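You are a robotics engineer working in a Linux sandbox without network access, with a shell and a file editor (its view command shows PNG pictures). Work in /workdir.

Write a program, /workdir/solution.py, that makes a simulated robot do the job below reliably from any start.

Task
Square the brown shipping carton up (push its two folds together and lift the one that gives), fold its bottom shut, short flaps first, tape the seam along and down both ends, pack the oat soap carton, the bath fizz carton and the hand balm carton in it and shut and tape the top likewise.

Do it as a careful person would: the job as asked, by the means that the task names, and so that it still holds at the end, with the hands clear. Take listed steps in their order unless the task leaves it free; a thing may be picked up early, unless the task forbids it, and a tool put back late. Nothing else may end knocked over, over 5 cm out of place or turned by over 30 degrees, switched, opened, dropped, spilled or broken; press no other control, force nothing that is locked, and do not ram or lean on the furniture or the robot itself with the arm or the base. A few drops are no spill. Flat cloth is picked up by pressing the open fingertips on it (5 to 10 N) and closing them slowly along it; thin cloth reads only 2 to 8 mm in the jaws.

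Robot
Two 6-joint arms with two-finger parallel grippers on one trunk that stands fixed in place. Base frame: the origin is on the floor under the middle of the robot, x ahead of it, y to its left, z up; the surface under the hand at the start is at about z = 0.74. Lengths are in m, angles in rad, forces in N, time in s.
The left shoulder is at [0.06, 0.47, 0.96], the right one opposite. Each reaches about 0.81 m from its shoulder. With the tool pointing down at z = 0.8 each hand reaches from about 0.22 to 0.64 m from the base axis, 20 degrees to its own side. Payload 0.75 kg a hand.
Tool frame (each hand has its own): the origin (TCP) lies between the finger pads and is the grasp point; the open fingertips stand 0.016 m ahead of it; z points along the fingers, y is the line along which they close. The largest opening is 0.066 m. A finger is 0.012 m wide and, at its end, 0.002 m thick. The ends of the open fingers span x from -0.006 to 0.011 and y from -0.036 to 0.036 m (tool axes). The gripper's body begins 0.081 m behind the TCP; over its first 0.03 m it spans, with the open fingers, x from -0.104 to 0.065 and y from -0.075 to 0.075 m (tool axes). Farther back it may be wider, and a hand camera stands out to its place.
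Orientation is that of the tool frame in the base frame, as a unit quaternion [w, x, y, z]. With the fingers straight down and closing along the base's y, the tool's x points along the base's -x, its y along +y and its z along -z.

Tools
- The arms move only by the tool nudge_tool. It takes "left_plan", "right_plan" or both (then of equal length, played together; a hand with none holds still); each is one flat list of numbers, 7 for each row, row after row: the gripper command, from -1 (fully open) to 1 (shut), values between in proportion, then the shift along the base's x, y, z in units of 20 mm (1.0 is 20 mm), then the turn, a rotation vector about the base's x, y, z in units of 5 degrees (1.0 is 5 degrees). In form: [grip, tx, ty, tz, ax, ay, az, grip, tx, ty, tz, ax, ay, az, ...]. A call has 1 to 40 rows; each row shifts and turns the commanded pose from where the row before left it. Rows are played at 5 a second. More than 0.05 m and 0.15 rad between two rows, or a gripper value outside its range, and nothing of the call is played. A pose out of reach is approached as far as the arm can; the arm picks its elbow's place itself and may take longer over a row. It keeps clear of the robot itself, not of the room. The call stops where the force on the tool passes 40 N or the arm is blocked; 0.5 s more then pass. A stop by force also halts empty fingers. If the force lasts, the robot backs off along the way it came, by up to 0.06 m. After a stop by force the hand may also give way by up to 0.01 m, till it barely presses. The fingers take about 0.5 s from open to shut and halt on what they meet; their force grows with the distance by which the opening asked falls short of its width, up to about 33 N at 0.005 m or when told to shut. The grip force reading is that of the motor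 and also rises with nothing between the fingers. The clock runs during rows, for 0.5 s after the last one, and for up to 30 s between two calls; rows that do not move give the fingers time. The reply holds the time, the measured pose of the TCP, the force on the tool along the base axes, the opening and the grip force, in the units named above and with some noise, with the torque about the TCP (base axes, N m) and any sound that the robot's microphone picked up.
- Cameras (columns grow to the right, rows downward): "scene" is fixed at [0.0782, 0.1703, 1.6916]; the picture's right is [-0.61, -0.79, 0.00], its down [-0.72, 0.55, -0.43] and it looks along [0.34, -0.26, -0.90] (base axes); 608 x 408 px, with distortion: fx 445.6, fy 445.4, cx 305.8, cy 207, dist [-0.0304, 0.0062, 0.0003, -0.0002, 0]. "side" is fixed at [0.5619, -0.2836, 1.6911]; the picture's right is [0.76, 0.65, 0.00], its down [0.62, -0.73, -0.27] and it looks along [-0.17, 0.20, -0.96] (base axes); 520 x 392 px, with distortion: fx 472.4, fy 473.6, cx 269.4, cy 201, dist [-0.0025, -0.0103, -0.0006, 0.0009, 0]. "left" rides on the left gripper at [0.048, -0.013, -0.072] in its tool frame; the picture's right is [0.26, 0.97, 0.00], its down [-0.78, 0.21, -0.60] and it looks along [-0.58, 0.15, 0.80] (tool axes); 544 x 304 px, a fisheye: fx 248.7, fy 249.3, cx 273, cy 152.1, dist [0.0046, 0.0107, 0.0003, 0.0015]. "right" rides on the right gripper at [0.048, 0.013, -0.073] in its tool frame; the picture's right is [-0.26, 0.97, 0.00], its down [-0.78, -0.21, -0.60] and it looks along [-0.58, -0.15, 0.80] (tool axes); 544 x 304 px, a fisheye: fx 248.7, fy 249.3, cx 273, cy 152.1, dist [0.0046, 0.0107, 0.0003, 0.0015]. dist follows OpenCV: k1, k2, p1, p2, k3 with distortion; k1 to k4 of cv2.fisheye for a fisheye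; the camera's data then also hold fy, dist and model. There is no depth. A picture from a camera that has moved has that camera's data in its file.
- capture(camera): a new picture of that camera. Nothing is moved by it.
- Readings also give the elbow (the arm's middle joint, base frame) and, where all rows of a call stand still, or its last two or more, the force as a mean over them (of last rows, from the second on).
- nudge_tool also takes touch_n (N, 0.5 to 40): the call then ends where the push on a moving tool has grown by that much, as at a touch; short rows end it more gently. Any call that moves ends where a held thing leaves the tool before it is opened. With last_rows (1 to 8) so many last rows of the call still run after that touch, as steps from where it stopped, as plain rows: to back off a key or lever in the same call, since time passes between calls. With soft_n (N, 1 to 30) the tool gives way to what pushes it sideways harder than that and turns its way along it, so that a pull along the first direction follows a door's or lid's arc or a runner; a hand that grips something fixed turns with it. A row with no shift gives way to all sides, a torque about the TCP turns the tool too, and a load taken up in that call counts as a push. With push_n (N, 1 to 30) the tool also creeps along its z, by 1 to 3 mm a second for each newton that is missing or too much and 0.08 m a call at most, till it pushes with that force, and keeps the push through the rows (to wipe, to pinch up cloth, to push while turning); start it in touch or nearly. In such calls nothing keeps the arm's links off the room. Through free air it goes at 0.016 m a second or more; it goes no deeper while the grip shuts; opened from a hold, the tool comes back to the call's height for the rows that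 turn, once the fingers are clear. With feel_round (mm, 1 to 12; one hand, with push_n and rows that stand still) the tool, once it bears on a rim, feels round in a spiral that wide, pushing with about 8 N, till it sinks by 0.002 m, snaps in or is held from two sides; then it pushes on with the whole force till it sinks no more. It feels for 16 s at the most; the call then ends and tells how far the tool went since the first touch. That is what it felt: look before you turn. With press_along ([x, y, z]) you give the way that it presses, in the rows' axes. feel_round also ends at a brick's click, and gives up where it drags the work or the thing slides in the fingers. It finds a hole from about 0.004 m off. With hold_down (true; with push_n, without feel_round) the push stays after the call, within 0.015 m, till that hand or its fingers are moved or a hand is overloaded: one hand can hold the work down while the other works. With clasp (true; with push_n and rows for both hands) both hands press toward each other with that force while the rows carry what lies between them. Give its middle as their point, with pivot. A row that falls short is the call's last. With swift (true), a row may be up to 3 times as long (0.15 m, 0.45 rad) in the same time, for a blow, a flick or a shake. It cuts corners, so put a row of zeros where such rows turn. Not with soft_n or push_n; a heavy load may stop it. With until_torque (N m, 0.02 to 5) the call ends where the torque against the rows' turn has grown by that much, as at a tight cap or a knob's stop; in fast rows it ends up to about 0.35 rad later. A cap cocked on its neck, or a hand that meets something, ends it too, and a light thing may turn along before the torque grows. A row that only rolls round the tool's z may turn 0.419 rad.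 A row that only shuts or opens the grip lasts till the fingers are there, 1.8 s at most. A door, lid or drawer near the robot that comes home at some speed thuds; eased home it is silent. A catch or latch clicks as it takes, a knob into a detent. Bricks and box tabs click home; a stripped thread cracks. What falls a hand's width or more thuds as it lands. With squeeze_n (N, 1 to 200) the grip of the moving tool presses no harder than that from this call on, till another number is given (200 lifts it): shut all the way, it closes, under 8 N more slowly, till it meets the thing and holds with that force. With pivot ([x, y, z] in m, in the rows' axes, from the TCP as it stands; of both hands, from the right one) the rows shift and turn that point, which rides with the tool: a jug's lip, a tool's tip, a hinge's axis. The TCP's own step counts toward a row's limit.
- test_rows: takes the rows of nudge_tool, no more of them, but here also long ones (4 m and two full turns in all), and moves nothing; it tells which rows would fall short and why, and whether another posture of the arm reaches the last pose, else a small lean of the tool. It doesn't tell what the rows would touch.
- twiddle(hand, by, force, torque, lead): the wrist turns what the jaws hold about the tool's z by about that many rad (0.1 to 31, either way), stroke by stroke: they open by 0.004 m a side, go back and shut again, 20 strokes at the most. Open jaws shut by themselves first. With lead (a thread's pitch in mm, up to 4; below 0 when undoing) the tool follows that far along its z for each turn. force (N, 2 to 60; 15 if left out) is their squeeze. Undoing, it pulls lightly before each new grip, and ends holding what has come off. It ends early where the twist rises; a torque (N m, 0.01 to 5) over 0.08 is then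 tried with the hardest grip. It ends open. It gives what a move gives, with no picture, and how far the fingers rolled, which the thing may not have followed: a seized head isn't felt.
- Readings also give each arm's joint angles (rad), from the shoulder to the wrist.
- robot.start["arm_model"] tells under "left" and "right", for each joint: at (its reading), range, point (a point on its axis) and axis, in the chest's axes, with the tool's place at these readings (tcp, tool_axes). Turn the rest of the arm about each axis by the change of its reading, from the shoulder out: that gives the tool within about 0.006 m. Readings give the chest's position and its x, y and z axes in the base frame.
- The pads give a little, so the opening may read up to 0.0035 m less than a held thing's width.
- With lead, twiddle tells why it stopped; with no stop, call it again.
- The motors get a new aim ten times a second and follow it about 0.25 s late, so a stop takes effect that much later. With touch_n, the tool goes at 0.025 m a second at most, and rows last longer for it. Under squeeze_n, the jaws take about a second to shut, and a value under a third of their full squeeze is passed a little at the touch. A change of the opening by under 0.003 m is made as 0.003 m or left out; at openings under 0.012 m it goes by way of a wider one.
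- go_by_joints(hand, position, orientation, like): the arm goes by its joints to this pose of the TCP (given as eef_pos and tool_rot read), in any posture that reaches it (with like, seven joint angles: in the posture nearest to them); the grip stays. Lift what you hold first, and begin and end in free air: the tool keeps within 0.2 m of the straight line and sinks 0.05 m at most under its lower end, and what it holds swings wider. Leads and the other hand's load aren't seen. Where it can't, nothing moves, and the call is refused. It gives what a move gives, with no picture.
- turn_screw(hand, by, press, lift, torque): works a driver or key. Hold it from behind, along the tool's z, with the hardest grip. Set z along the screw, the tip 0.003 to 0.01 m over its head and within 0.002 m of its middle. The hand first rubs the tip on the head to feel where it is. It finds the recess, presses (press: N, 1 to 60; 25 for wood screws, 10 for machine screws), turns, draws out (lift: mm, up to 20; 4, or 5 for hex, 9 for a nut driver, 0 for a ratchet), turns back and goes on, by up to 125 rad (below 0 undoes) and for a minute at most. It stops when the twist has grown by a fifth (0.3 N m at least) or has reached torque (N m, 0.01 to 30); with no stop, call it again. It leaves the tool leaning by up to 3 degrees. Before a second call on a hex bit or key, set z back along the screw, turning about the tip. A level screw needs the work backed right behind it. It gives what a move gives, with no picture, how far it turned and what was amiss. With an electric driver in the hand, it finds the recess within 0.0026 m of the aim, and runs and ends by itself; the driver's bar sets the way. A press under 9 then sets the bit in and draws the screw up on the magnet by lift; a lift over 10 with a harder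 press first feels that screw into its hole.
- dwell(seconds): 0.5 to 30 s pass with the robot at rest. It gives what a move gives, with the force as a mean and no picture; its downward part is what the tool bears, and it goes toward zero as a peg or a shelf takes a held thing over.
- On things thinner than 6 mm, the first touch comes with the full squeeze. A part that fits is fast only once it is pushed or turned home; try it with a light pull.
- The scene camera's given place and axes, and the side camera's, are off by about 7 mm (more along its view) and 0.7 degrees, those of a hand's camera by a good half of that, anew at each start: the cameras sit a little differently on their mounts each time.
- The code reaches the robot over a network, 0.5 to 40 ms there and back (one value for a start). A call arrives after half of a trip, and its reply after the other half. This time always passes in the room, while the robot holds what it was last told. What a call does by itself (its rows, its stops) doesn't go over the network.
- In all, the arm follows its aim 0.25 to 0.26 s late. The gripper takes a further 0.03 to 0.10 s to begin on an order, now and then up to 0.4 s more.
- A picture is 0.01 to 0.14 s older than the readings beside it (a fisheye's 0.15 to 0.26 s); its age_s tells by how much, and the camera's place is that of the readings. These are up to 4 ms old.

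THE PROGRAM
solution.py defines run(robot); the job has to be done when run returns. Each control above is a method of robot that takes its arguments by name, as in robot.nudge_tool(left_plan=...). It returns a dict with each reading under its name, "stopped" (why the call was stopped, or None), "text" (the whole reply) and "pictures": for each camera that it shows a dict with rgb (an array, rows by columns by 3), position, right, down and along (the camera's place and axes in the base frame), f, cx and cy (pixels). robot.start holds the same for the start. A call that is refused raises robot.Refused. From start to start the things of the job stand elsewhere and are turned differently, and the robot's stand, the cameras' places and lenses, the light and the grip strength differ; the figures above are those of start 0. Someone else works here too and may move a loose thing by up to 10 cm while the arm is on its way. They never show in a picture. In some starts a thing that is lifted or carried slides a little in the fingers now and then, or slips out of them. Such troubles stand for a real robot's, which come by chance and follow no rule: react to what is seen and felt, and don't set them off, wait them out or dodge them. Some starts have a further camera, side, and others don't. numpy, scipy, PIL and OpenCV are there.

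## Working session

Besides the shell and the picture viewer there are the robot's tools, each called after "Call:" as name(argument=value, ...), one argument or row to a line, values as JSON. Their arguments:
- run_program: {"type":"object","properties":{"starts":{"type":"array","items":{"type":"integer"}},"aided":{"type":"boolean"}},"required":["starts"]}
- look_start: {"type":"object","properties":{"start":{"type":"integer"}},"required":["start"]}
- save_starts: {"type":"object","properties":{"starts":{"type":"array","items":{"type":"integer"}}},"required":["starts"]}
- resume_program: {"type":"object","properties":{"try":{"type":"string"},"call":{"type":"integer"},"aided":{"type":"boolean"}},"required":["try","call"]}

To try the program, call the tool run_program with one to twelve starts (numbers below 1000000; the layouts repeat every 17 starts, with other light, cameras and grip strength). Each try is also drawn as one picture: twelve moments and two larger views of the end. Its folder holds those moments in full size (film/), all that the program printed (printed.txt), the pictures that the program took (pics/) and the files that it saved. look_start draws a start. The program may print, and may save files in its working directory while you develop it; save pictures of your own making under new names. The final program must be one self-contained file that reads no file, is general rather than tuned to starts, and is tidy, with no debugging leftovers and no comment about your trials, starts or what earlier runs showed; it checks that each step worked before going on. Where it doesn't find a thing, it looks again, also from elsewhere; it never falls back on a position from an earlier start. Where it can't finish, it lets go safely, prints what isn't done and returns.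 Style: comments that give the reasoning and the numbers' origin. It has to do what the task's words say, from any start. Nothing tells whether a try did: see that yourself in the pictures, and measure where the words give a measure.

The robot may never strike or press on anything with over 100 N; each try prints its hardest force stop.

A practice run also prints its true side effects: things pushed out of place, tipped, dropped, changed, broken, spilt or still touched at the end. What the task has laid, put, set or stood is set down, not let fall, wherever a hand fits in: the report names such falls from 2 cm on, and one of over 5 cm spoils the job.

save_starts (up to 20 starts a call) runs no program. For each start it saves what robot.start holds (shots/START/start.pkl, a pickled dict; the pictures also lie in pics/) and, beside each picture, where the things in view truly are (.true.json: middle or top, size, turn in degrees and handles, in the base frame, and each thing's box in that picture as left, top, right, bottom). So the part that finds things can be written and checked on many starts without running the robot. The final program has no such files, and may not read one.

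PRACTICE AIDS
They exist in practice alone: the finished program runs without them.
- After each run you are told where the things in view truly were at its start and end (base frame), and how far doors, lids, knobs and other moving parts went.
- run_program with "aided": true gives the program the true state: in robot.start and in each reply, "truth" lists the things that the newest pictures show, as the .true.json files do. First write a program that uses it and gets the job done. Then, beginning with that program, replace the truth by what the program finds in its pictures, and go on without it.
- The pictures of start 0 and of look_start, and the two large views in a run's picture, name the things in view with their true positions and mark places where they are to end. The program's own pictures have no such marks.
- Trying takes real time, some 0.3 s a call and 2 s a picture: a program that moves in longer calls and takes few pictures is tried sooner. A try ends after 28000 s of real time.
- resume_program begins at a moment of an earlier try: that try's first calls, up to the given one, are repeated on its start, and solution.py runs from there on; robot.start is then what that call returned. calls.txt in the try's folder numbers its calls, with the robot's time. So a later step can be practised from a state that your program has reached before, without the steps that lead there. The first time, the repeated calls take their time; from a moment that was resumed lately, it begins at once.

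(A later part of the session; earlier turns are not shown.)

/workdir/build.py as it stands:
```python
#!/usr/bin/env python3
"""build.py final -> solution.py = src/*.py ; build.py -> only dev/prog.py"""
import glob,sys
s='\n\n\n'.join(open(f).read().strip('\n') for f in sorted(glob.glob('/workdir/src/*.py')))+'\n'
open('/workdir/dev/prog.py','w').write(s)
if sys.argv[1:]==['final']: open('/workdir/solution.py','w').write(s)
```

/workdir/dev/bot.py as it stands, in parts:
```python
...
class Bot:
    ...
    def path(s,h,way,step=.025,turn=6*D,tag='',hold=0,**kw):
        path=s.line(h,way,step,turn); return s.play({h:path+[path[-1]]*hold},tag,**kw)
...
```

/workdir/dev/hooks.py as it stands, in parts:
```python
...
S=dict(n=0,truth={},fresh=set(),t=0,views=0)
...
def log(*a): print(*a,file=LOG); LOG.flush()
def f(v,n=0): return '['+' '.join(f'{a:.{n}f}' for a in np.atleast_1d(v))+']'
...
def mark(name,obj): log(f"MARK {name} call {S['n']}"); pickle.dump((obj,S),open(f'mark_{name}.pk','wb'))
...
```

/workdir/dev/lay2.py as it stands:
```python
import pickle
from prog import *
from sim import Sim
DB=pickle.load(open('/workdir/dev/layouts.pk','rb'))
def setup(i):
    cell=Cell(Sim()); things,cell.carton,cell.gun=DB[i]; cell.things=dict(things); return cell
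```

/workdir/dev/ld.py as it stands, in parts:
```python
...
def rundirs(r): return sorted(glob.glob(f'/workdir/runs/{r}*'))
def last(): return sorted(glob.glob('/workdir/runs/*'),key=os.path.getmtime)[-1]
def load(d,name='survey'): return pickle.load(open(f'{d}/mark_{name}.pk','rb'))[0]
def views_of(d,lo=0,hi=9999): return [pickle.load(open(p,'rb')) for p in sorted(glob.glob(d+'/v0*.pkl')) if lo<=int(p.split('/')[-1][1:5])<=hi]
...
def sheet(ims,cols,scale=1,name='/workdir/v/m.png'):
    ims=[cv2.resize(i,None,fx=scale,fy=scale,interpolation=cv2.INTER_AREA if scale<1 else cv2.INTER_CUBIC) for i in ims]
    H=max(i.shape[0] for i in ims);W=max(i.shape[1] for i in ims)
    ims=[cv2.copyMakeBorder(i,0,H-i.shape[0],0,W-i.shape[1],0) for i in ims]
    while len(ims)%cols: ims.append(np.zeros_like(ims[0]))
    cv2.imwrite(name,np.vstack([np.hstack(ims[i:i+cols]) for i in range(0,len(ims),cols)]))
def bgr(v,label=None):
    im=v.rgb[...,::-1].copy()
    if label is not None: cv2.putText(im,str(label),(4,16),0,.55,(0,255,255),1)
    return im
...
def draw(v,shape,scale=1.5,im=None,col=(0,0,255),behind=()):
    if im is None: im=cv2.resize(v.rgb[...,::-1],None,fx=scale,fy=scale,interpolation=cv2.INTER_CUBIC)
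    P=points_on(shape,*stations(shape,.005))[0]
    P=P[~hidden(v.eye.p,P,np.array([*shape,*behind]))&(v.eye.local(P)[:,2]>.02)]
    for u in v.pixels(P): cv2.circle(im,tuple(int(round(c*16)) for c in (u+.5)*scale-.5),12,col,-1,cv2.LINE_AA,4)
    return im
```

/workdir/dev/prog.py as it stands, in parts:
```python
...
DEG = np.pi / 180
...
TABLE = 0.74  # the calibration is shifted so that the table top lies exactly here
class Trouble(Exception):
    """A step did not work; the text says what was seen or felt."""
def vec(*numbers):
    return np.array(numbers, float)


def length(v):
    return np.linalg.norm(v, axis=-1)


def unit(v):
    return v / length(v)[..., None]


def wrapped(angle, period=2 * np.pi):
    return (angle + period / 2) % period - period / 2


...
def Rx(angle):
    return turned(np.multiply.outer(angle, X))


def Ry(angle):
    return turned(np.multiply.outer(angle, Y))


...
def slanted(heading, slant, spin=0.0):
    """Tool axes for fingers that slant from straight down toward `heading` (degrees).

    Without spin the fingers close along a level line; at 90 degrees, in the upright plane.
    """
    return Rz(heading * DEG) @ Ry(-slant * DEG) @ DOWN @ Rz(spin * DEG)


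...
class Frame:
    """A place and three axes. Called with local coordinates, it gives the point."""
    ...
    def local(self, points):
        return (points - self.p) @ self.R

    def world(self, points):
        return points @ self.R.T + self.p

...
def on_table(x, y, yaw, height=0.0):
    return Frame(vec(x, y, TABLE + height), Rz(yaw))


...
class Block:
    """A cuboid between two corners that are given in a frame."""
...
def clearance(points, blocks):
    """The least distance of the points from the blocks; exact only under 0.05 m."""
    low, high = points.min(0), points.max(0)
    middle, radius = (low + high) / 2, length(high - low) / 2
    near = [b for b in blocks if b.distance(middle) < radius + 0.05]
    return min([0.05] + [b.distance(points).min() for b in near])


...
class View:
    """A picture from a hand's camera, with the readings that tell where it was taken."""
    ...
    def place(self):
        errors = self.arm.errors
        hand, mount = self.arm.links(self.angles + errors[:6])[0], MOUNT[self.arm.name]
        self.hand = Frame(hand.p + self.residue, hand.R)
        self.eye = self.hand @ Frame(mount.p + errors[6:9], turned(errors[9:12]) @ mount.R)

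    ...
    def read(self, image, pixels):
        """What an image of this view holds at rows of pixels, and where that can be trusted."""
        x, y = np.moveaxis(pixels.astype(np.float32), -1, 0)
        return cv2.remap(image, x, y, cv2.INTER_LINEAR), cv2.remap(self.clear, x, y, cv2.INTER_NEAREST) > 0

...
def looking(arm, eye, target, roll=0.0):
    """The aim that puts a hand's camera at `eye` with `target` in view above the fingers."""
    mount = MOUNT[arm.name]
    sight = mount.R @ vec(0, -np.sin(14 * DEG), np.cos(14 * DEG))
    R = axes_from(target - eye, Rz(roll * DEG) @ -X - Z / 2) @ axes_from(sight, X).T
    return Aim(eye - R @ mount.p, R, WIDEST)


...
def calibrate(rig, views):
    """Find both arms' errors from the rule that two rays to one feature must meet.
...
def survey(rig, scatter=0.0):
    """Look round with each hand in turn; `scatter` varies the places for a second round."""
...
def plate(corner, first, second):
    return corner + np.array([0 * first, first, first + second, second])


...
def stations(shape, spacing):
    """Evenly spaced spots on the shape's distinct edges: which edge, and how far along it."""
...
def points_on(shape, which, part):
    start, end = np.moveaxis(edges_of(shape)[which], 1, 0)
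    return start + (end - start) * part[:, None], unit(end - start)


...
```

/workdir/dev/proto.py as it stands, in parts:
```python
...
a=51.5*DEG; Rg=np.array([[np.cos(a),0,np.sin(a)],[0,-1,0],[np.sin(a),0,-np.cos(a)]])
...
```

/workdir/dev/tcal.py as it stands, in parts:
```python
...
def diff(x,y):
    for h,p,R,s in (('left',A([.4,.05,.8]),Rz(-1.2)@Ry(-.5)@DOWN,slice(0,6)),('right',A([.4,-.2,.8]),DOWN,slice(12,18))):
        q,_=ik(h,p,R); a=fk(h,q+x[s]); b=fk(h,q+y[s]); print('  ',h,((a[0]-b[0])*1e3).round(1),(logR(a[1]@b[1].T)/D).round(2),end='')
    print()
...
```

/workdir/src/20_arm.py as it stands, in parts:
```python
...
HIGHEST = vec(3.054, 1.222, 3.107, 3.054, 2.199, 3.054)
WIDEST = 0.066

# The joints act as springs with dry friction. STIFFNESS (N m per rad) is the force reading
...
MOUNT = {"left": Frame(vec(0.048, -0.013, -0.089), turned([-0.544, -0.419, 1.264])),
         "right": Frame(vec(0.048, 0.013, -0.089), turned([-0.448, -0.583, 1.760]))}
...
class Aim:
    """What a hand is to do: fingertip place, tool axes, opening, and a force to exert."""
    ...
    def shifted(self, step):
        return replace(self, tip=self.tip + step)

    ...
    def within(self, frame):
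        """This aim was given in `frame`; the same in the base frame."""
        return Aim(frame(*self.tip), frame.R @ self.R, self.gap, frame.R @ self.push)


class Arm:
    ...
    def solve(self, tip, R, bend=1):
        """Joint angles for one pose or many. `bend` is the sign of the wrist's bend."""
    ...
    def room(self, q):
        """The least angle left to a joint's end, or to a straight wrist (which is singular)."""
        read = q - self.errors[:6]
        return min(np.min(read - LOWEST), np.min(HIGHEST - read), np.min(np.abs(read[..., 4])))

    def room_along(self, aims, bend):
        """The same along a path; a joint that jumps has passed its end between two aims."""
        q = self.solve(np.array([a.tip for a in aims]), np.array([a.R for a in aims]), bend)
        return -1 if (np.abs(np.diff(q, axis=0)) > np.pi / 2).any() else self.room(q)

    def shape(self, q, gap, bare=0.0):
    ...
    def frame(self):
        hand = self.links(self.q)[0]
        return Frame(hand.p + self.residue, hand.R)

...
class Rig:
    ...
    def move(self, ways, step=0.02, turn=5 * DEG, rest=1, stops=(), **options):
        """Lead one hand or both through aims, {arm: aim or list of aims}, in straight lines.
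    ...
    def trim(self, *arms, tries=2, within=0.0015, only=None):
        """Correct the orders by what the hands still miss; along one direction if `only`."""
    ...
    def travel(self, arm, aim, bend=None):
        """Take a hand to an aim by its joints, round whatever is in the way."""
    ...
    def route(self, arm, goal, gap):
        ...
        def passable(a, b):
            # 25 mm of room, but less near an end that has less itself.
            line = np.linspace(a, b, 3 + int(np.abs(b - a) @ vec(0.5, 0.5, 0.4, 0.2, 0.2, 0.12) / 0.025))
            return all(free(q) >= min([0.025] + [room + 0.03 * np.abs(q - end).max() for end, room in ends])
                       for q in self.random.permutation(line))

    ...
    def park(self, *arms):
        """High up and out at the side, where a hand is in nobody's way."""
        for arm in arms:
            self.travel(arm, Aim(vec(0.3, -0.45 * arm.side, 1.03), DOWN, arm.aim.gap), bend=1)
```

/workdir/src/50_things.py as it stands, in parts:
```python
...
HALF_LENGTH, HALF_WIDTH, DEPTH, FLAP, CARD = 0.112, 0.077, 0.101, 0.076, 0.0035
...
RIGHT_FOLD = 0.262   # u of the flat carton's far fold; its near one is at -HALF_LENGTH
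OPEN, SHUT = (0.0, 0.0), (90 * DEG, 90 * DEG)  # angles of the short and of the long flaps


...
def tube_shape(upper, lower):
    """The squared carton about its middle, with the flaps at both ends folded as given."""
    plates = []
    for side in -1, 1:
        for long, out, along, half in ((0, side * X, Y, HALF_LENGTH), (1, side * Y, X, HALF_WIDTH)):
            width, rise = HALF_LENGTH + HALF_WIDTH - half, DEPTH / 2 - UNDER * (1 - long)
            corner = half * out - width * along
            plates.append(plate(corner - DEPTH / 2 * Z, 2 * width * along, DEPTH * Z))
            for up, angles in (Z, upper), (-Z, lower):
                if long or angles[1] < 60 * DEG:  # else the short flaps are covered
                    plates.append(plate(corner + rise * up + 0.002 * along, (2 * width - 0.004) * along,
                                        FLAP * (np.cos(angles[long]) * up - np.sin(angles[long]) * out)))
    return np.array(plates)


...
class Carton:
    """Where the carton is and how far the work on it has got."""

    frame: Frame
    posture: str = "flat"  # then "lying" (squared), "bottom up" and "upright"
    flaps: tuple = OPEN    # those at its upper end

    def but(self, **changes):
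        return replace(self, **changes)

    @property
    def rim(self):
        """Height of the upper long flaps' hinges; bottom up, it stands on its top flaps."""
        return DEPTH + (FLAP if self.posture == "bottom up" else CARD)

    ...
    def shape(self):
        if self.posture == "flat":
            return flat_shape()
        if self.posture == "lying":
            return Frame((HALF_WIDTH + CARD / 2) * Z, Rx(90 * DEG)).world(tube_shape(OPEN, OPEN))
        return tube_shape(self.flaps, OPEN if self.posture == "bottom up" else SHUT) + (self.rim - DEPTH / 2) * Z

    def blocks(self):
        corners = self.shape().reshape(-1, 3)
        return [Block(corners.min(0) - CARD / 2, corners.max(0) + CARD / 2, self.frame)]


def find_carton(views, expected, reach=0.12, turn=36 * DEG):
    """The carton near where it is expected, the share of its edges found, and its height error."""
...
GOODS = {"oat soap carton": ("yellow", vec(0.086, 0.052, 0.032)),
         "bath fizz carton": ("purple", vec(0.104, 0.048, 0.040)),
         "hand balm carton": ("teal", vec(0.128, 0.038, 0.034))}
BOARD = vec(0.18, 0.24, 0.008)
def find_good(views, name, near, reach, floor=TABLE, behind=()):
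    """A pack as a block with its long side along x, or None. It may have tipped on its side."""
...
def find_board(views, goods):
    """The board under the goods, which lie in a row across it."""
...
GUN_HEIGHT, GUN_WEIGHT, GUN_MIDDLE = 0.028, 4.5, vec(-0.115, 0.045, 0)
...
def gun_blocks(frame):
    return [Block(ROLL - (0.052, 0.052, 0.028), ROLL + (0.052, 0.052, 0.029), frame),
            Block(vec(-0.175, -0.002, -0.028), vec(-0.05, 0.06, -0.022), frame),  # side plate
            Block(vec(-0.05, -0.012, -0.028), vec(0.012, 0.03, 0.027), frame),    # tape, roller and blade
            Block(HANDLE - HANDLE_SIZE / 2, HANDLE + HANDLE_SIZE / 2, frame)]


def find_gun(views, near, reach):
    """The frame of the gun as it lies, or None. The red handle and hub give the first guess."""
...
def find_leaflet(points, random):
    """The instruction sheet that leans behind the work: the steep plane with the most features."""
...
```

```bash
cd /workdir
python3 - <<'E'
import re
p='/workdir/src/50_things.py'; s=open(p).read()
s=s.replace('''OPEN, SHUT = (0.0, 0.0), (90 * DEG, 90 * DEG)  # angles of the short and of the long flaps
''','''END = HALF_LENGTH + CARD / 2  # u of an end wall's outer face
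# Flap angles from upright, inward: the short ones at -u and +u, the long ones at -v and +v.
OPEN, TUCKED, SHUT = DEG * vec(0, 0, 0, 0), DEG * vec(90, 90, 0, 0), DEG * vec(90, 90, 90, 90)
''')
s=s.replace('''                if long or angles[1] < 60 * DEG:  # else the short flaps are covered
                    plates.append(plate(corner + rise * up + 0.002 * along, (2 * width - 0.004) * along,
                                        FLAP * (np.cos(angles[long]) * up - np.sin(angles[long]) * out)))
''','''                angle = angles[2 * long + (side > 0)]
                if long or angles is not SHUT:  # else the short flaps are covered
                    plates.append(plate(corner + rise * up + 0.002 * along, (2 * width - 0.004) * along,
                                        FLAP * (np.cos(angle) * up - np.sin(angle) * out)))
''').replace("if long or angles is not SHUT:","if long or min(angles) < 80 * DEG or min(angles[2:]) < 80 * DEG:".replace(" or min(angles) < 80 * DEG",""))
s=s.replace('''    flaps: tuple = OPEN    # those at its upper end
''','''    flaps: np.ndarray = field(default_factory=OPEN.copy)  # those at its upper end
    skew: float = 0.0      # while it lies: how far its end walls lean toward +u
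''')
s=s.replace('''            return Frame((HALF_WIDTH + CARD / 2) * Z, Rx(90 * DEG)).world(tube_shape(OPEN, OPEN))
''','''            leaning = np.column_stack([X, Y, Ry(self.skew) @ Z])
            return (tube_shape(OPEN, OPEN) @ Rx(90 * DEG).T + HALF_WIDTH * Z) @ leaning.T + CARD / 2 * Z
''')
s=s.replace('''    def blocks(self):
        corners''','''    def outline(self):
        """Points along all its edges, in the base frame."""
        shape = self.frame.world(self.shape())
        return points_on(shape, *stations(shape, 0.02))[0]

    def blocks(self):
        corners''')
open(p,'w').write(s)
E
cat > src/55_cell.py <<'E'
# ======================================================================================
# Knowing where the things are, and choosing where to work
# ======================================================================================

class Cell(Rig):
    """The rig, together with what it knows of the things."""

    def __init__(self, robot):
        super().__init__(robot)
        self.carton = self.gun = None

    def note_carton(self, carton):
        self.carton, self.things["carton"] = carton, carton.blocks()

    def note_gun(self, frame):
        self.gun, self.things["gun"] = frame, gun_blocks(frame)

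    def ease(self, phases, swept=None, ignoring=("carton",), floor=-np.inf):
        """How comfortably the hands can pass through `phases`, each {arm: list of aims}.

        The full mark of 1 means 10 degrees short of every joint's end and 15 mm clear of all
        things. `swept` are points that the work itself passes. Gives up at `floor`.
        """
        ways = [(arm, aims, *arm.best_bend(aims)) for phase in phases for arm, aims in phase.items()]
        least = min([1] + [room / (10 * DEG) for _, _, room, _ in ways])
        if swept is not None and least > floor:
            least = min(least, clearance(swept, self.blocks("table", *ignoring)) / 0.015)
        blocks = self.blocks(*ignoring)
        for arm, aims, _, bend in ways:
            for aim in aims:
                if least > floor:
                    points = arm.shape(arm.solve(aim.tip, aim.R, bend), aim.gap, bare=0.03)
                    least = min(least, clearance(points, blocks) / 0.015)
        return least

    def approach(self, ways):
        """Take the hands to their first aims, in the postures that suit all that follows."""
        for arm, aims in ways.items():
            self.travel(arm, aims[0], arm.best_bend(aims)[1])

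    def look(self, arm, target, distance=0.3, unlike=()):
        """A picture of `target` from a free place near the hand, but away from earlier views."""
        def cost(aim):
            eye = Frame(aim.tip, aim.R)(*MOUNT[arm.name].p)
            novelty = min([0.15] + [length(eye - view.eye.p) for view in unlike])
            return np.abs(arm.solve(aim.tip, aim.R) - arm.q) @ SWING - 8 * novelty

        other = self.other(arm)
        neighbour = cKDTree(other.shape(other.q, other.gap))
        aims = [looking(arm, target + distance * unit(self.random.uniform((-1, -1, 0.7), 1)), target,
                        self.random.uniform(-100, 100)) for _ in range(400)]
        for aim in sorted(aims, key=cost):
            q = arm.solve(aim.tip, aim.R)
            if arm.room(q) > 8 * DEG:
                points = arm.shape(q, WIDEST)
                sight = np.linspace(aim.tip, target, 8)
                if clearance(points, self.blocks()) > 0.04 and neighbour.query([*points, *sight])[0].min() > 0.05:
                    self.travel(arm, aim, bend=1)
                    return [View(self, arm)]
        return []


def identify(cell, views, points):
    """Find every thing in the calibrated views, and level the calibration on their heights."""
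    carton, found, height = find_carton(views, Carton(on_table(0.4, -0.15, -90 * DEG)), 0.22, 66 * DEG)
    goods = {name: find_good(views, name, vec(0.45, 0.1), 0.4, TABLE + BOARD[2]) for name in GOODS}
    gun = find_gun(views, vec(0.45, -0.5), 0.4)
    missing = [name for name, thing in {"flat carton": found > 0.3, "tape gun": gun, **goods}.items() if not thing]
    if missing:
        raise Trouble("cannot find the " + " and the ".join(missing))
    level = np.mean([height, gun.p[2] - TABLE - GUN_HEIGHT]
                    + [good.frame.p[2] - good.half[2] - TABLE - BOARD[2] for good in goods.values()])
    for arm in cell.arms:
        arm.errors[14] -= level
        arm.aim = arm.aim.shifted(-level * Z)
    for view in views:
        view.place()
    cell.note_carton(carton)
    cell.note_gun(on_table(*gun.p[:2], gun.yaw, GUN_HEIGHT))
    cell.things.update({name: [good] for name, good in goods.items()})
    cell.things["board"] = [find_board(views, goods.values())]
    cell.things["leaflet"] = [find_leaflet(points - level * Z, cell.random)]


def take_stock(cell):
    """Calibrate the arms and find the things; what is missed is looked for from other places."""
    # Until they are found: room for low things anywhere, and for tall ones at the back.
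    cell.things["unknown"] = [Block((0.15, -0.8, 0.7), (1, 0.6, 0.86)), Block((0.55, -0.6, 0.7), (1, 0.2, 1.01))]
    cell.park(*cell.arms)
    views = survey(cell, scatter=0.03 if cell.left.errors.any() else 0.0)
    identify(cell, views, calibrate(cell, views))
    del cell.things["unknown"]


def locate(cell, expected, *arms):
    """Find the carton, first from where the given hands are, then from ever more places."""
    views = [View(cell, arm) for arm in arms]
    for reach in 0.03, 0.12, 0.12, 0.2:
        if views:
            carton, found, _ = find_carton(views, expected, reach)
            if found > 0.33:
                cell.note_carton(carton)
                return views
        for arm in cell.arms:
            views += cell.look(arm, expected.outline().mean(0), unlike=views)
    raise Trouble(f"cannot find the carton {expected.posture}")


def apart(first, second):
    """About how far a carton's ends move between two frames."""
    return length(first.p - second.p) + HALF_LENGTH * abs(wrapped(first.yaw - second.yaw))


def between(first, second, part):
    return on_table(*(first.p + part * (second.p - first.p))[:2], first.yaw + part * wrapped(second.yaw - first.yaw))


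def take_up_places(cell, plan):
    """Bring the hands to the start of `plan(cell, site)` and look once more from there.

    Someone may have moved the carton meanwhile. Returns the ways for its place as last seen.
    """
    believed = cell.carton
    ways = plan(cell, believed.frame)
    cell.approach(ways)
    if len(locate(cell, believed, *ways)) > len(ways) or apart(believed.frame, cell.carton.frame) > 0.015:
        raise Trouble("the carton was not where it had been seen")
    return plan(cell, cell.carton.frame)


def choose_site(cell, needs, usual):
    """The site with the best ease that is not needlessly far, by a random climb. Also its ease.

    `needs(site)` gives the phases and the swept points to be judged.
    """
    here, best = cell.carton.frame, (-np.inf, None, None)
    for k, scale in enumerate(np.geomspace(1, 0.1, 300)):
        site = (here, usual)[k] if k < 2 else on_table(
            *vec(*best[1].p[:2], best[1].yaw) + scale * cell.random.normal(size=3) * (0.04, 0.04, 12 * DEG))
        cost = apart(here, site)
        if 1 - cost > best[0]:
            ease = cell.ease(*needs(site), floor=best[0] + cost)
            if ease - cost > best[0]:
                best = ease - cost, site, ease
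    return best[1:]
E
python3 - <<'E'
p='/workdir/src/20_arm.py'; s=open(p).read()
s=s.replace('''    def room_along(self, aims, bend):
        """The same along a path; a joint that jumps has passed its end between two aims."""
        q = self.solve(np.array([a.tip for a in aims]), np.array([a.R for a in aims]), bend)
        return -1 if (np.abs(np.diff(q, axis=0)) > np.pi / 2).any() else self.room(q)
''','''    def best_bend(self, aims):
        """The room along a path, and the bend that gives it. A joint that jumps has none."""
        tips, turns = np.array([a.tip for a in aims]), np.array([a.R for a in aims])
        paths = {bend: self.solve(tips, turns, bend) for bend in (1, -1)}
        return max((-1 if (np.abs(np.diff(q, axis=0)) > np.pi / 2).any() else self.room(q), bend)
                   for bend, q in paths.items())
''')
s=s.replace("@ vec(0.5, 0.5, 0.4, 0.2, 0.2, 0.12) / 0.025","@ SWING / 0.025")
s=s.replace("WIDEST = 0.066\n","SWING = vec(0.5, 0.5, 0.4, 0.2, 0.2, 0.12)  # about how far the hand moves for each joint's radian\nWIDEST = 0.066\n")
open(p,'w').write(s)
E
cat > src/60_moving.py <<'E'
# ======================================================================================
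# Moving the carton. The two arms share only a small part of the table, so each step first
# has the carton brought to a site that suits it.
#
# A fingertip has a good hold on card when it points within 16 degrees of square at it, or
# when it is tipped so far that the finger's back touches. In between it slides.
# ======================================================================================

def placed(site, ways):
    """Ways that were given in the carton's frame, for the carton at `site`."""
    return {arm: [aim.within(site) for aim in aims] for arm, aims in ways.items()}


def pressing(cell, site):
    """The right hand's open fingers on the middle of the flat carton: above it, then on it."""
    middle = (RIGHT_FOLD - HALF_LENGTH) / 2
    return placed(site, {cell.right: [Aim(vec(middle, 0, z), slanted(90, 0), WIDEST) for z in (0.12, 0.012)]})


def holding(cell, site):
    """The backs of the shut fingers on both end walls: above, beside, then touching."""
    height = {"lying": HALF_WIDTH, "bottom up": 0.1, "upright": 0.08}[cell.carton.posture]
    return placed(site, {arm: [Aim(vec(arm.side * (END + out), 0, height + up),
                                   slanted(90 + 90 * arm.side, 35, 90 * arm.side))
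                               for out, up in ((0.06, 0.1), (0.02, 0), (0, 0))] for arm in cell.arms})


def shift(cell, goal):
    """Slide the carton over the table to `goal`, and look where it has got to."""
    flat = cell.carton.posture == "flat"
    plan = pressing if flat else holding
    ways = take_up_places(cell, plan)
    start = cell.carton.frame

    def contact(part, force):
        site = between(start, goal, part)
        return {arm: aims[-1].but(push=-force * (Z if flat else arm.side * site.R[:, 0]))
                for arm, aims in plan(cell, site).items()}

    cell.move({arm: aims[-1].shifted(0.012 * Z) if flat else aims[-2] for arm, aims in ways.items()}, rest=2)
    cell.trim(*ways, tries=1)
    cell.move(contact(0, 0), step=0.006, rest=0)
    cell.move({arm: [contact(part, 7)[arm] for part in np.linspace(0, 1, 7)] for arm in ways}, 0.008, 2.5 * DEG, 2)
    cell.move(contact(1, 0))
    cell.move({arm: aims[-2::-1] for arm, aims in plan(cell, goal).items()}, step=0.015, rest=0)
    cell.note_carton(cell.carton.but(frame=goal))
    locate(cell, cell.carton, *ways)


def bring(cell, needs, usual):
    """See to it that the carton stands where `needs(cell, site)` can be met."""
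    def with_the_way_there(site):
        phases, swept = needs(cell, site)
        plan = pressing if cell.carton.posture == "flat" else holding
        passed = [cell.carton.but(frame=between(cell.carton.frame, site, part)).outline() for part in (0.6, 0.8)]
        return phases + [plan(cell, site)], np.vstack([swept, *passed])

    for _ in range(5):
        now = cell.ease(*needs(cell, cell.carton.frame))
        site, best = choose_site(cell, with_the_way_there, usual) if now < 0.7 else (None, 0)
        if now > max(0.15, 0.6 * best):
            return
        if best < 0.15:
            break
        shift(cell, site)
    raise Trouble("there is no room to work on the carton")
E
cat > src/62_squaring.py <<'E'
# ======================================================================================
# Squaring the carton up, and rolling it over
# ======================================================================================

OVERBENT = 135 * DEG  # the creases spring back by some 45 degrees, so the walls go this far


def at_left_fold(out=0.0, up=0.0):
    return Aim(vec(-HALF_LENGTH - out, 0, up), slanted(0, 30, -90))


def at_right_fold(angle, out=0.0, push=0.0):
    """The fingertips in the notch of the right fold, which swings about the far end of the wall
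    on the table; `angle` is how far it has risen."""
    out_of_it = vec(np.cos(angle), 0, np.sin(angle))
    return Aim(vec(HALF_LENGTH + 0.001, 0, 0.0085) + (0.15 + out) * out_of_it,
               slanted(180, min(45, 22 + 0.3 * angle / DEG), 90), push=-push * X)


def pushing_folds(cell, site):
    return placed(site, {cell.left: [at_left_fold(0.04, 0.1), at_left_fold(0.012)],
                         cell.right: [at_right_fold(0, 0.03).shifted(0.1 * Z), at_right_fold(0, 0.01)]
                         + [at_right_fold(angle) for angle in np.linspace(0, OVERBENT, 4)[1:]]})


def squaring_needs(cell, site):
    stages = Carton(site), Carton(site, "lying"), Carton(site, "lying", skew=90 * DEG - OVERBENT)
    return [pushing_folds(cell, site)], np.vstack([stage.outline() for stage in stages])
E
./build.py; cat > /tmp/a.py <<'E'
exec(open('/workdir/dev/ld.py').read())
from lay2 import *
for i in range(17):
    c=setup(i); c.note_carton(Carton(c.carton.frame)); t=time.time(); here=c.carton.frame
    def needs(site):
        phases, swept = squaring_needs(c, site)
        passed = [c.carton.but(frame=between(c.carton.frame, site, part)).outline() for part in (0.6, 0.8)]
        return phases + [pressing(c, site)], np.vstack([swept, *passed])
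    site,e=choose_site(c,needs,on_table(.38,-.15,-85*DEG))
    print(i,f(here.p[:2],3),f(here.yaw/DEG),f'{c.ease(*squaring_needs(c,here)):.2f} press {c.ease([pressing(c,here)]):.2f} ->',f(site.p[:2],3),f(site.yaw/DEG),f'{e:.2f} {time.time()-t:.1f}s')
E
python3 /tmp/a.py
```

```text
0 [0.378 -0.053] [-85] -0.22 press 1.00 -> [0.351 -0.097] [-85] 1.00 0.6s
1 [0.404 -0.140] [-52] -0.38 press 1.00 -> [0.411 -0.142] [-60] 1.00 0.4s
2 [0.314 -0.236] [-69] -3.05 press 1.00 -> [0.345 -0.222] [-92] 0.50 1.5s
3 [0.438 -0.174] [-111] -1.18 press 1.00 -> [0.435 -0.174] [-90] 1.00 0.3s
4 [0.489 -0.208] [-84] -0.72 press 1.00 -> [0.470 -0.190] [-75] 1.00 0.5s
5 [0.496 -0.200] [-85] -0.89 press 1.00 -> [0.427 -0.206] [-70] 1.00 0.6s
6 [0.359 -0.246] [-78] 0.77 press 1.00 -> [0.363 -0.245] [-78] 1.00 0.3s
7 [0.455 -0.163] [-102] -0.67 press 1.00 -> [0.379 -0.187] [-100] 1.00 0.6s
8 [0.402 -0.078] [-75] 0.89 press 1.00 -> [0.396 -0.037] [-75] 1.00 0.7s
9 [0.434 -0.185] [-95] 0.01 press 1.00 -> [0.407 -0.172] [-98] 1.00 0.6s
10 [0.438 -0.119] [-95] 0.50 press 1.00 -> [0.439 -0.145] [-95] 1.00 0.4s
11 [0.441 -0.160] [-120] -1.16 press 1.00 -> [0.395 -0.164] [-72] 0.58 1.4s
12 [0.454 -0.172] [-101] -0.71 press 1.00 -> [0.408 -0.220] [-76] 1.00 0.7s
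13 [0.468 -0.112] [-105] 0.15 press 1.00 -> [0.417 -0.152] [-99] 1.00 0.6s
14 [0.429 -0.244] [-113] -1.15 press 1.00 -> [0.397 -0.175] [-99] 0.97 1.3s
15 [0.341 -0.115] [-116] -5.73 press 1.00 -> [0.349 -0.121] [-83] 0.50 1.1s
16 [0.351 -0.189] [-96] 0.73 press 1.00 -> [0.353 -0.194] [-95] 1.00 0.4s
```

```bash
cd /workdir; cat > src/62_squaring.py <<'E'
# ======================================================================================
# Squaring the carton up, and rolling it over
# ======================================================================================

OVERBENT = 135 * DEG  # the creases spring back by some 45 degrees, so the walls go this far


def at_left_fold(out=0.0, up=0.0, push=0.0):
    """Fingertips standing on the table, as a stop for the left fold."""
    return Aim(vec(-HALF_LENGTH - out, 0, up), slanted(0, 30, -90), push=push * X - 2 * (push > 0) * Z)


def at_right_fold(angle, out=0.0, up=0.0, push=0.0):
    """Fingertips on the right fold, which swings about the far end of the wall on the table.

    At first they must meet the edge of the upper layer, 9 mm up; the lower one only locks.
    """
    tip = vec(HALF_LENGTH, 0, 0.009 + up) + (RIGHT_FOLD - HALF_LENGTH + out) * (Ry(-angle) @ X)
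    return Aim(tip, slanted(180, min(45, 22 + 0.3 * angle / DEG), 90), push=-push * X)


def in_the_notch(angle, out=0.0):
    """The same fold has become a corner with a notch, into which the tips press by 3 mm."""
    return at_right_fold(angle, out, up=-0.008).shifted(0.002 * X)


def pushing_folds(cell, site):
    return placed(site, {cell.left: [at_left_fold(0.04, 0.1), at_left_fold(0.012)],
                         cell.right: [at_right_fold(0, 0.03, 0.1), at_right_fold(0, 0.01)]
                         + [in_the_notch(angle) for angle in np.linspace(0, OVERBENT, 4)[1:]]})


def squaring_needs(cell, site):
    stages = Carton(site), Carton(site, "lying"), Carton(site, "lying", skew=90 * DEG - OVERBENT)
    return [pushing_folds(cell, site)], np.vstack([stage.outline() for stage in stages])


def square(cell):
    """Push the folds together, lift the right one, and bend the walls on past square."""
    bring(cell, squaring_needs, on_table(0.38, -0.15, -85 * DEG))
    take_up_places(cell, pushing_folds)
    site, (left, right) = cell.carton.frame, cell.arms

    def go(left_aims, right_aims, **options):
        cell.move(placed(site, {arm: aims for arm, aims in zip(cell.arms, (left_aims, right_aims)) if aims}), **options)

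    def raise_through(*stages):
        go([at_left_fold(push=force) for _, force in stages],
           [at_right_fold(angle * DEG, up=up, push=force) for angle, force in stages], step=0.005, rest=2)

    for up in 0, 0.0015, -0.0015, 0.003:
        go([at_left_fold(0.012, 0.02)], [at_right_fold(0, 0.012, 0.025)])
        go([at_left_fold(0.005, 0.003)], [at_right_fold(0, 0.008, up)], step=0.006, rest=2)
        cell.trim(left)
        cell.trim(right, within=0.0006, tries=3)
        go([at_left_fold(0.001)], [at_right_fold(0, 0.001, up)], step=0.003)
        raise_through((0, 4))
        raise_through((0, 15))
        raise_through((12, 15))
        # A fold that gives rises with the tips; else they stay below, or slip in over it.
        if length(right.tip - right.aim.tip) < 0.02:
            break
        go([at_left_fold(0.005, 0.003)], [at_right_fold(0, 0.012, 0.04)])
    else:
        raise Trouble("the fold did not give")
    raise_through((20, 9), (30, 5), (45, 3), (60, 2))
    go([at_left_fold()] * 2, [at_right_fold(72 * DEG, up=-0.004), in_the_notch(84 * DEG)], step=0.005)
    go([at_left_fold(0.03, 0.03), at_left_fold(0.09, 0.25)], None, rest=0)
    go(None, [in_the_notch(angle) for angle in np.linspace(84 * DEG, OVERBENT, 9)], step=0.007, rest=4)
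    go(None, [in_the_notch(angle, out) for angle, out in zip(np.linspace(OVERBENT, 70 * DEG, 7),
                                                              np.geomspace(0.001, 0.06, 7))], step=0.01)
    cell.note_carton(Carton(site, "lying"))
    locate(cell, cell.carton)
E
./build.py
cat > solution.py <<'E'
import sys; sys.path.insert(0,'/workdir/dev')
from hooks import *
def run(robot):
    cell=resume(robot,'044','stock')
    cell.note_carton(Carton(cell.carton.frame))
    with guard(cell):
        square(cell); mark('square',cell)
E
cat >> dev/hooks.py <<'E'
import glob,contextlib
def resume(robot,run,name):
    """the mark of that run whose joint readings match robot.start"""
    best=None
    for p in glob.glob(f'/workdir/runs/{run}*/mark_{name}.pk'):
        c,s=pickle.load(open(p,'rb'))
        d=sum(np.abs(np.delete(robot.start[a.name+'_joint angles'],2)-a.angles).sum() for a in c.arms)
        if best is None or d<best[0]: best=(d,c,s,p)
    d,c,s,p=best; S.update(s); c.robot=robot; log('resume',p,round(d,4)); assert d<.05
    return c
@contextlib.contextmanager
def guard(cell):
    try: yield
    except Trouble as e: log('TROUBLE',e); print('TROUBLE',e)
_fc=prog.find_carton
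def truth_site(T,posture):
    t=T.get('C')
    if not t: return None
    F=on_table(*t['centre'][:2],t['yaw']*DEG)
    return F if posture in('flat','lying') else F@Frame(.077*Y,np.eye(3))
def find_carton(views,expected,*a,**k):
    t=time.time(); r=_fc(views,expected,*a,**k); c=r[0]; T=truth_site(S['truth'],c.posture)
    log(f"   find {c.posture} n{len(views)} {a} found {r[1]:.2f} at {f(c.frame.p[:2]*1e3)} {c.frame.yaw/DEG:.1f} off {f(expected.frame.local(c.frame.p)[:2]*1e3)} {wrapped(c.frame.yaw-expected.frame.yaw)/DEG:.1f}",f"truth {f(T.local(c.frame.p)[:2]*1e3)} {wrapped(c.frame.yaw-T.yaw,np.pi)/DEG:.1f}" if T else '',f'{time.time()-t:.1f}s'); return r
prog.find_carton=find_carton
E
grep -c . runs/044_start*/calls.txt; tail -n2 runs/044_start*/log.txt | cut -c1-150
```

```text
runs/044_start10/calls.txt:68
runs/044_start13/calls.txt:68
runs/044_start14/calls.txt:67
runs/044_start16/calls.txt:67
runs/044_start8/calls.txt:67
==> runs/044_start10/log.txt <==
cal 5.082536458969116 2473
MARK survey call 68

==> runs/044_start13/log.txt <==
cal 9.386383056640625 2187
MARK survey call 68

==> runs/044_start14/log.txt <==
cal 9.810608148574829 3263
MARK survey call 67

==> runs/044_start16/log.txt <==
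cal 11.2302565574646 3079
MARK survey call 67

==> runs/044_start8/log.txt <==
cal 9.179160356521606 2315
MARK survey call 67
```

Call:
resume_program(
  try="044_start13",
  call=68,
  aided=true,
)

```text
start 13: the program ran to its end; ended at 88 s after 16 calls; force stops 0; side effects: none; picture: runs/045_start13/film.png
truly, at the start (base frame, m): oat soap carton middle [0.352, 0.143, 0.764], turned -63.0 degrees; brown shipping carton inside top [0.427, -0.095, 0.818], turned -104.0 degrees; bath fizz carton middle [0.432, 0.166, 0.768], turned -63.0 degrees; hand balm carton middle [0.501, 0.207, 0.765], turned -63.0 degrees; brown shipping carton back bottom flap middle [0.347, -0.229, 0.751], turned to 0.0 degrees (shut 90.0, open 0.0); brown shipping carton front bottom flap middle [0.384, -0.084, 0.742], turned to 0.0 degrees (shut 90.0, open 0.0); brown shipping carton back wall middle [0.433, -0.251, 0.751], turned to 178.0 degrees (shut 90.0, open 0.0); brown shipping carton left bottom flap middle [0.397, -0.051, 0.748], turned to 0.0 degrees (shut 90.0, open 0.0); brown shipping carton left wall middle [0.479, -0.072, 0.748], turned to 2.0 degrees (shut 90.0, open 0.0); green work board middle [0.427, 0.17, 0.744], turned -63.0 degrees; brown shipping carton back top flap middle [0.519, -0.273, 0.751], turned to 0.0 degrees (shut 90.0, open 0.0); brown shipping carton front top flap middle [0.556, -0.128, 0.742], turned to 0.0 degrees (shut 90.0, open 0.0); brown shipping carton left top flap middle [0.561, -0.093, 0.748], turned to 0.0 degrees (shut 90.0, open 0.0)
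truly, at the end (base frame, m): oat soap carton middle [0.352, 0.143, 0.764], turned -63.0 degrees; brown shipping carton inside top [0.427, -0.095, 0.818], turned -104.0 degrees; bath fizz carton middle [0.432, 0.166, 0.768], turned -63.0 degrees; hand balm carton middle [0.501, 0.207, 0.765], turned -63.0 degrees; brown shipping carton right top flap middle [0.507, -0.306, 0.744], turned to -0.0 degrees (shut 90.0, open 0.0); brown shipping carton back top flap middle [0.519, -0.273, 0.751], turned to 0.0 degrees (shut 90.0, open 0.0); brown shipping carton right wall middle [0.425, -0.285, 0.744], turned to 2.0 degrees (shut 90.0, open 0.0); brown shipping carton back bottom flap middle [0.347, -0.229, 0.751], turned to 0.0 degrees (shut 90.0, open 0.0); brown shipping carton back wall middle [0.433, -0.251, 0.751], turned to 178.0 degrees (shut 90.0, open 0.0); brown shipping carton front bottom flap middle [0.384, -0.084, 0.742], turned to 0.0 degrees (shut 90.0, open 0.0); brown shipping carton right bottom flap middle [0.342, -0.264, 0.744], turned to -0.0 degrees (shut 90.0, open 0.0); brown shipping carton left bottom flap middle [0.397, -0.051, 0.748], turned to 0.0 degrees (shut 90.0, open 0.0); red tape gun middle [0.453, -0.524, 0.769], turned -6.0 degrees; brown shipping carton left wall middle [0.479, -0.072, 0.748], turned to 2.0 degrees (shut 90.0, open 0.0); brown shipping carton front top flap middle [0.556, -0.128, 0.742], turned to 0.0 degrees (shut 90.0, open 0.0); brown shipping carton left top flap middle [0.561, -0.093, 0.748], turned to 0.0 degrees (shut 90.0, open 0.0)
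truly, parts that move: brown shipping carton back bottom flap turns from 90 (shut) to 0 (open) degrees: 0 at the start, 0 to 0 on the way, 0 at the end; brown shipping carton front bottom flap turns from 90 (shut) to 0 (open) degrees: 0 at the start, 0 to 0 on the way, 0 at the end; brown shipping carton back wall turns from 90 (shut) to 0 (open) degrees: 178 at the start, 178 to 178 on the way, 178 at the end; brown shipping carton left bottom flap turns from 90 (shut) to 0 (open) degrees: 0 at the start, 0 to 0 on the way, 0 at the end; brown shipping carton left wall turns from 90 (shut) to 0 (open) degrees: 2 at the start, 2 to 2 on the way, 2 at the end; brown shipping carton back top flap turns from 90 (shut) to 0 (open) degrees: 0 at the start, 0 to 0 on the way, 0 at the end; brown shipping carton front top flap turns from 90 (shut) to 0 (open) degrees: 0 at the start, 0 to 0 on the way, 0 at the end; brown shipping carton left top flap turns from 90 (shut) to 0 (open) degrees: 0 at the start, 0 to 0 on the way, 0 at the end
TROUBLE the carton was not where it had been seen
```

```bash
cd /workdir; ./lg; cat > vv <<'E'
#!/usr/bin/env python3
# vv lo hi [cols] [scale] [run]: montage of saved views (and scene peeks) of the last run
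import sys
exec(open('/workdir/dev/ld.py').read())
a=sys.argv[1:]; d=rundirs(a[4])[0] if len(a)>4 else sorted(glob.glob('/workdir/runs/*'))[-1]
it=[(v.n,bgr(v,f'{v.n} {v.arm.name}')) for v in views_of(d,int(a[0]),int(a[1]))]
it+=[(n,cv2.putText(cv2.imread(p),str(n),(4,16),0,.55,(0,255,255),1)) for p in glob.glob(d+'/s0*.png') for n in [int(p[-8:-4])] if int(a[0])<=n<=int(a[1])]
sheet([i for _,i in sorted(it,key=lambda x:x[0])],int(a[2]) if len(a)>2 else 3,float(a[3]) if len(a)>3 else .8)
E
chmod +x vv; ./vv 0 999
```

```text
resume /workdir/runs/044_start13/mark_stock.pk 0.0
#69 go approach:1056 t72 r[0.410 -0.339 0.975] e[-0 -0 1][-0 0 1] F[-2 -2 -0] w66 
#70 go approach:1056 t73 r[0.449 -0.183 0.862] e[-1 2 2][0 -0 1] F[-2 -2 -0] w66 
#71 nu init:36 t74 r[0.450 -0.182 0.861] e[0 3 1][0 -0 0] F[-3 -2 -1] w66 
#72 ca init:36 t74   bB0 bT0 bW178 fB0 fT0 lB0 lT0 lW2
   find flat n1 (0.03,) found 0.30 at [466 -109] -103.3 off [-3 -3] 1.2  0.1s
#73 go look:1075 t76 l[0.346 -0.084 0.891] e[-3 -1 2][0 -0 -0] F[-2 5 -0] w66 
#74 nu init:36 t78 l[0.346 -0.086 0.892] e[-2 -2 2][-0 -0 -0] F[-1 2 1] w66 
#75 ca init:36 t78   C[0.47, -0.106, 0.742] y-104 t0 bB0 bT0 bW178 fB0 fT0 lB0 lT0 lW2
#76 go look:1075 t80 r[0.464 -0.257 0.931] e[1 -1 -3][-0 0 -0] F[0 1 -1] w66 
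#77 nu init:36 t81 r[0.465 -0.257 0.932] e[1 -1 -2][-0 0 -0] F[0 0 -1] w66 
#78 ca init:36 t81   C[0.47, -0.106, 0.742] y-104 t0 bB0 bT0 bW178 fB0 fT0 lB0 lT0 lW2
   find flat n3 (0.12,) found 0.32 at [470 -112] -105.2 off [-1 2] -0.7 truth [5 2] -1.2 0.2s
#79 go look:1075 t84 l[0.303 -0.156 0.885] e[-1 -1 2][-0 0 -0] F[-1 4 1] w66 
#80 nu init:36 t85 l[0.303 -0.157 0.885] e[-1 -1 2][-0 0 -0] F[-0 4 1] w66 
#81 ca init:36 t85   bB0 bT0 bW178 fB0 fT0 lB0 lT0 lW2
#82 go look:1075 t86 r[0.478 -0.336 0.880] e[2 -4 1][-1 -0 -0] F[1 -1 2] w66 
#83 nu init:36 t88 r[0.478 -0.335 0.880] e[2 -4 1][-0 -0 -0] F[1 -1 1] w66 
#84 ca init:36 t88   bB0 bT0 bW178 fB0 fT0 lB0 lT0 lW2 rB-0 rT-0 rW2
   find flat n5 (0.12,) found 0.37 at [469 -113] -104.9 off [0 1] -0.3 truth [7 1] -0.9 0.4s
TROUBLE the carton was not where it had been seen
```

View /workdir/v/m.png

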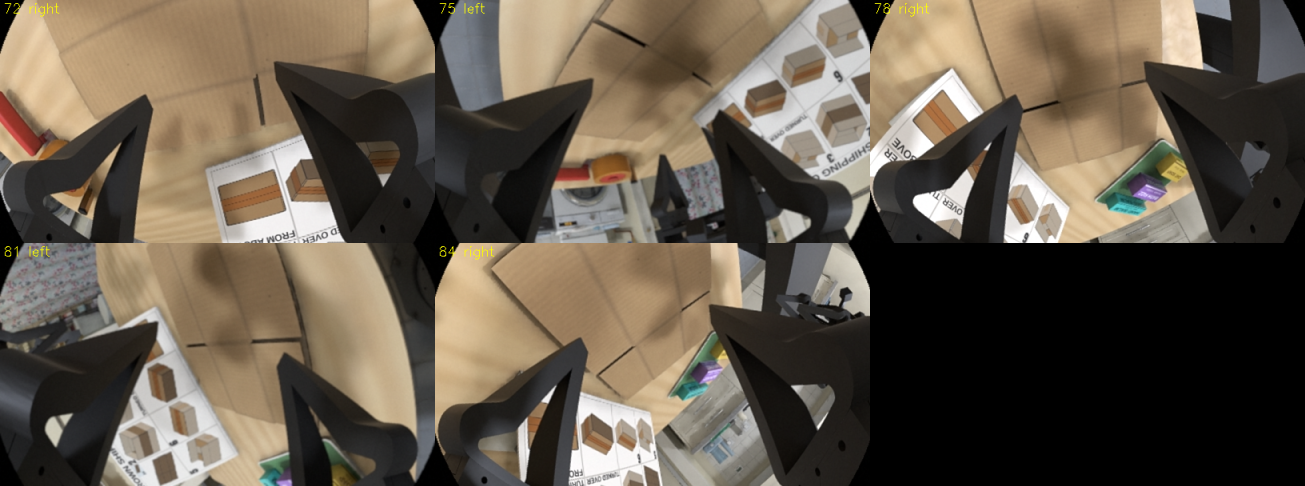

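```bash
cd /workdir; cat > /tmp/a.py <<'E'
exec(open('/workdir/dev/ld.py').read())
V=views_of(rundirs('045')[0])
c,fo,h=find_carton(V,Carton(on_table(.468,-.112,-105*DEG)),.03)
sheet([draw(v,c.frame.world(c.shape()),1.8) for v in (V[0],V[2],V[3],V[4])],2,.9)
E
python3 /tmp/a.py
```

```text
(no output)
```

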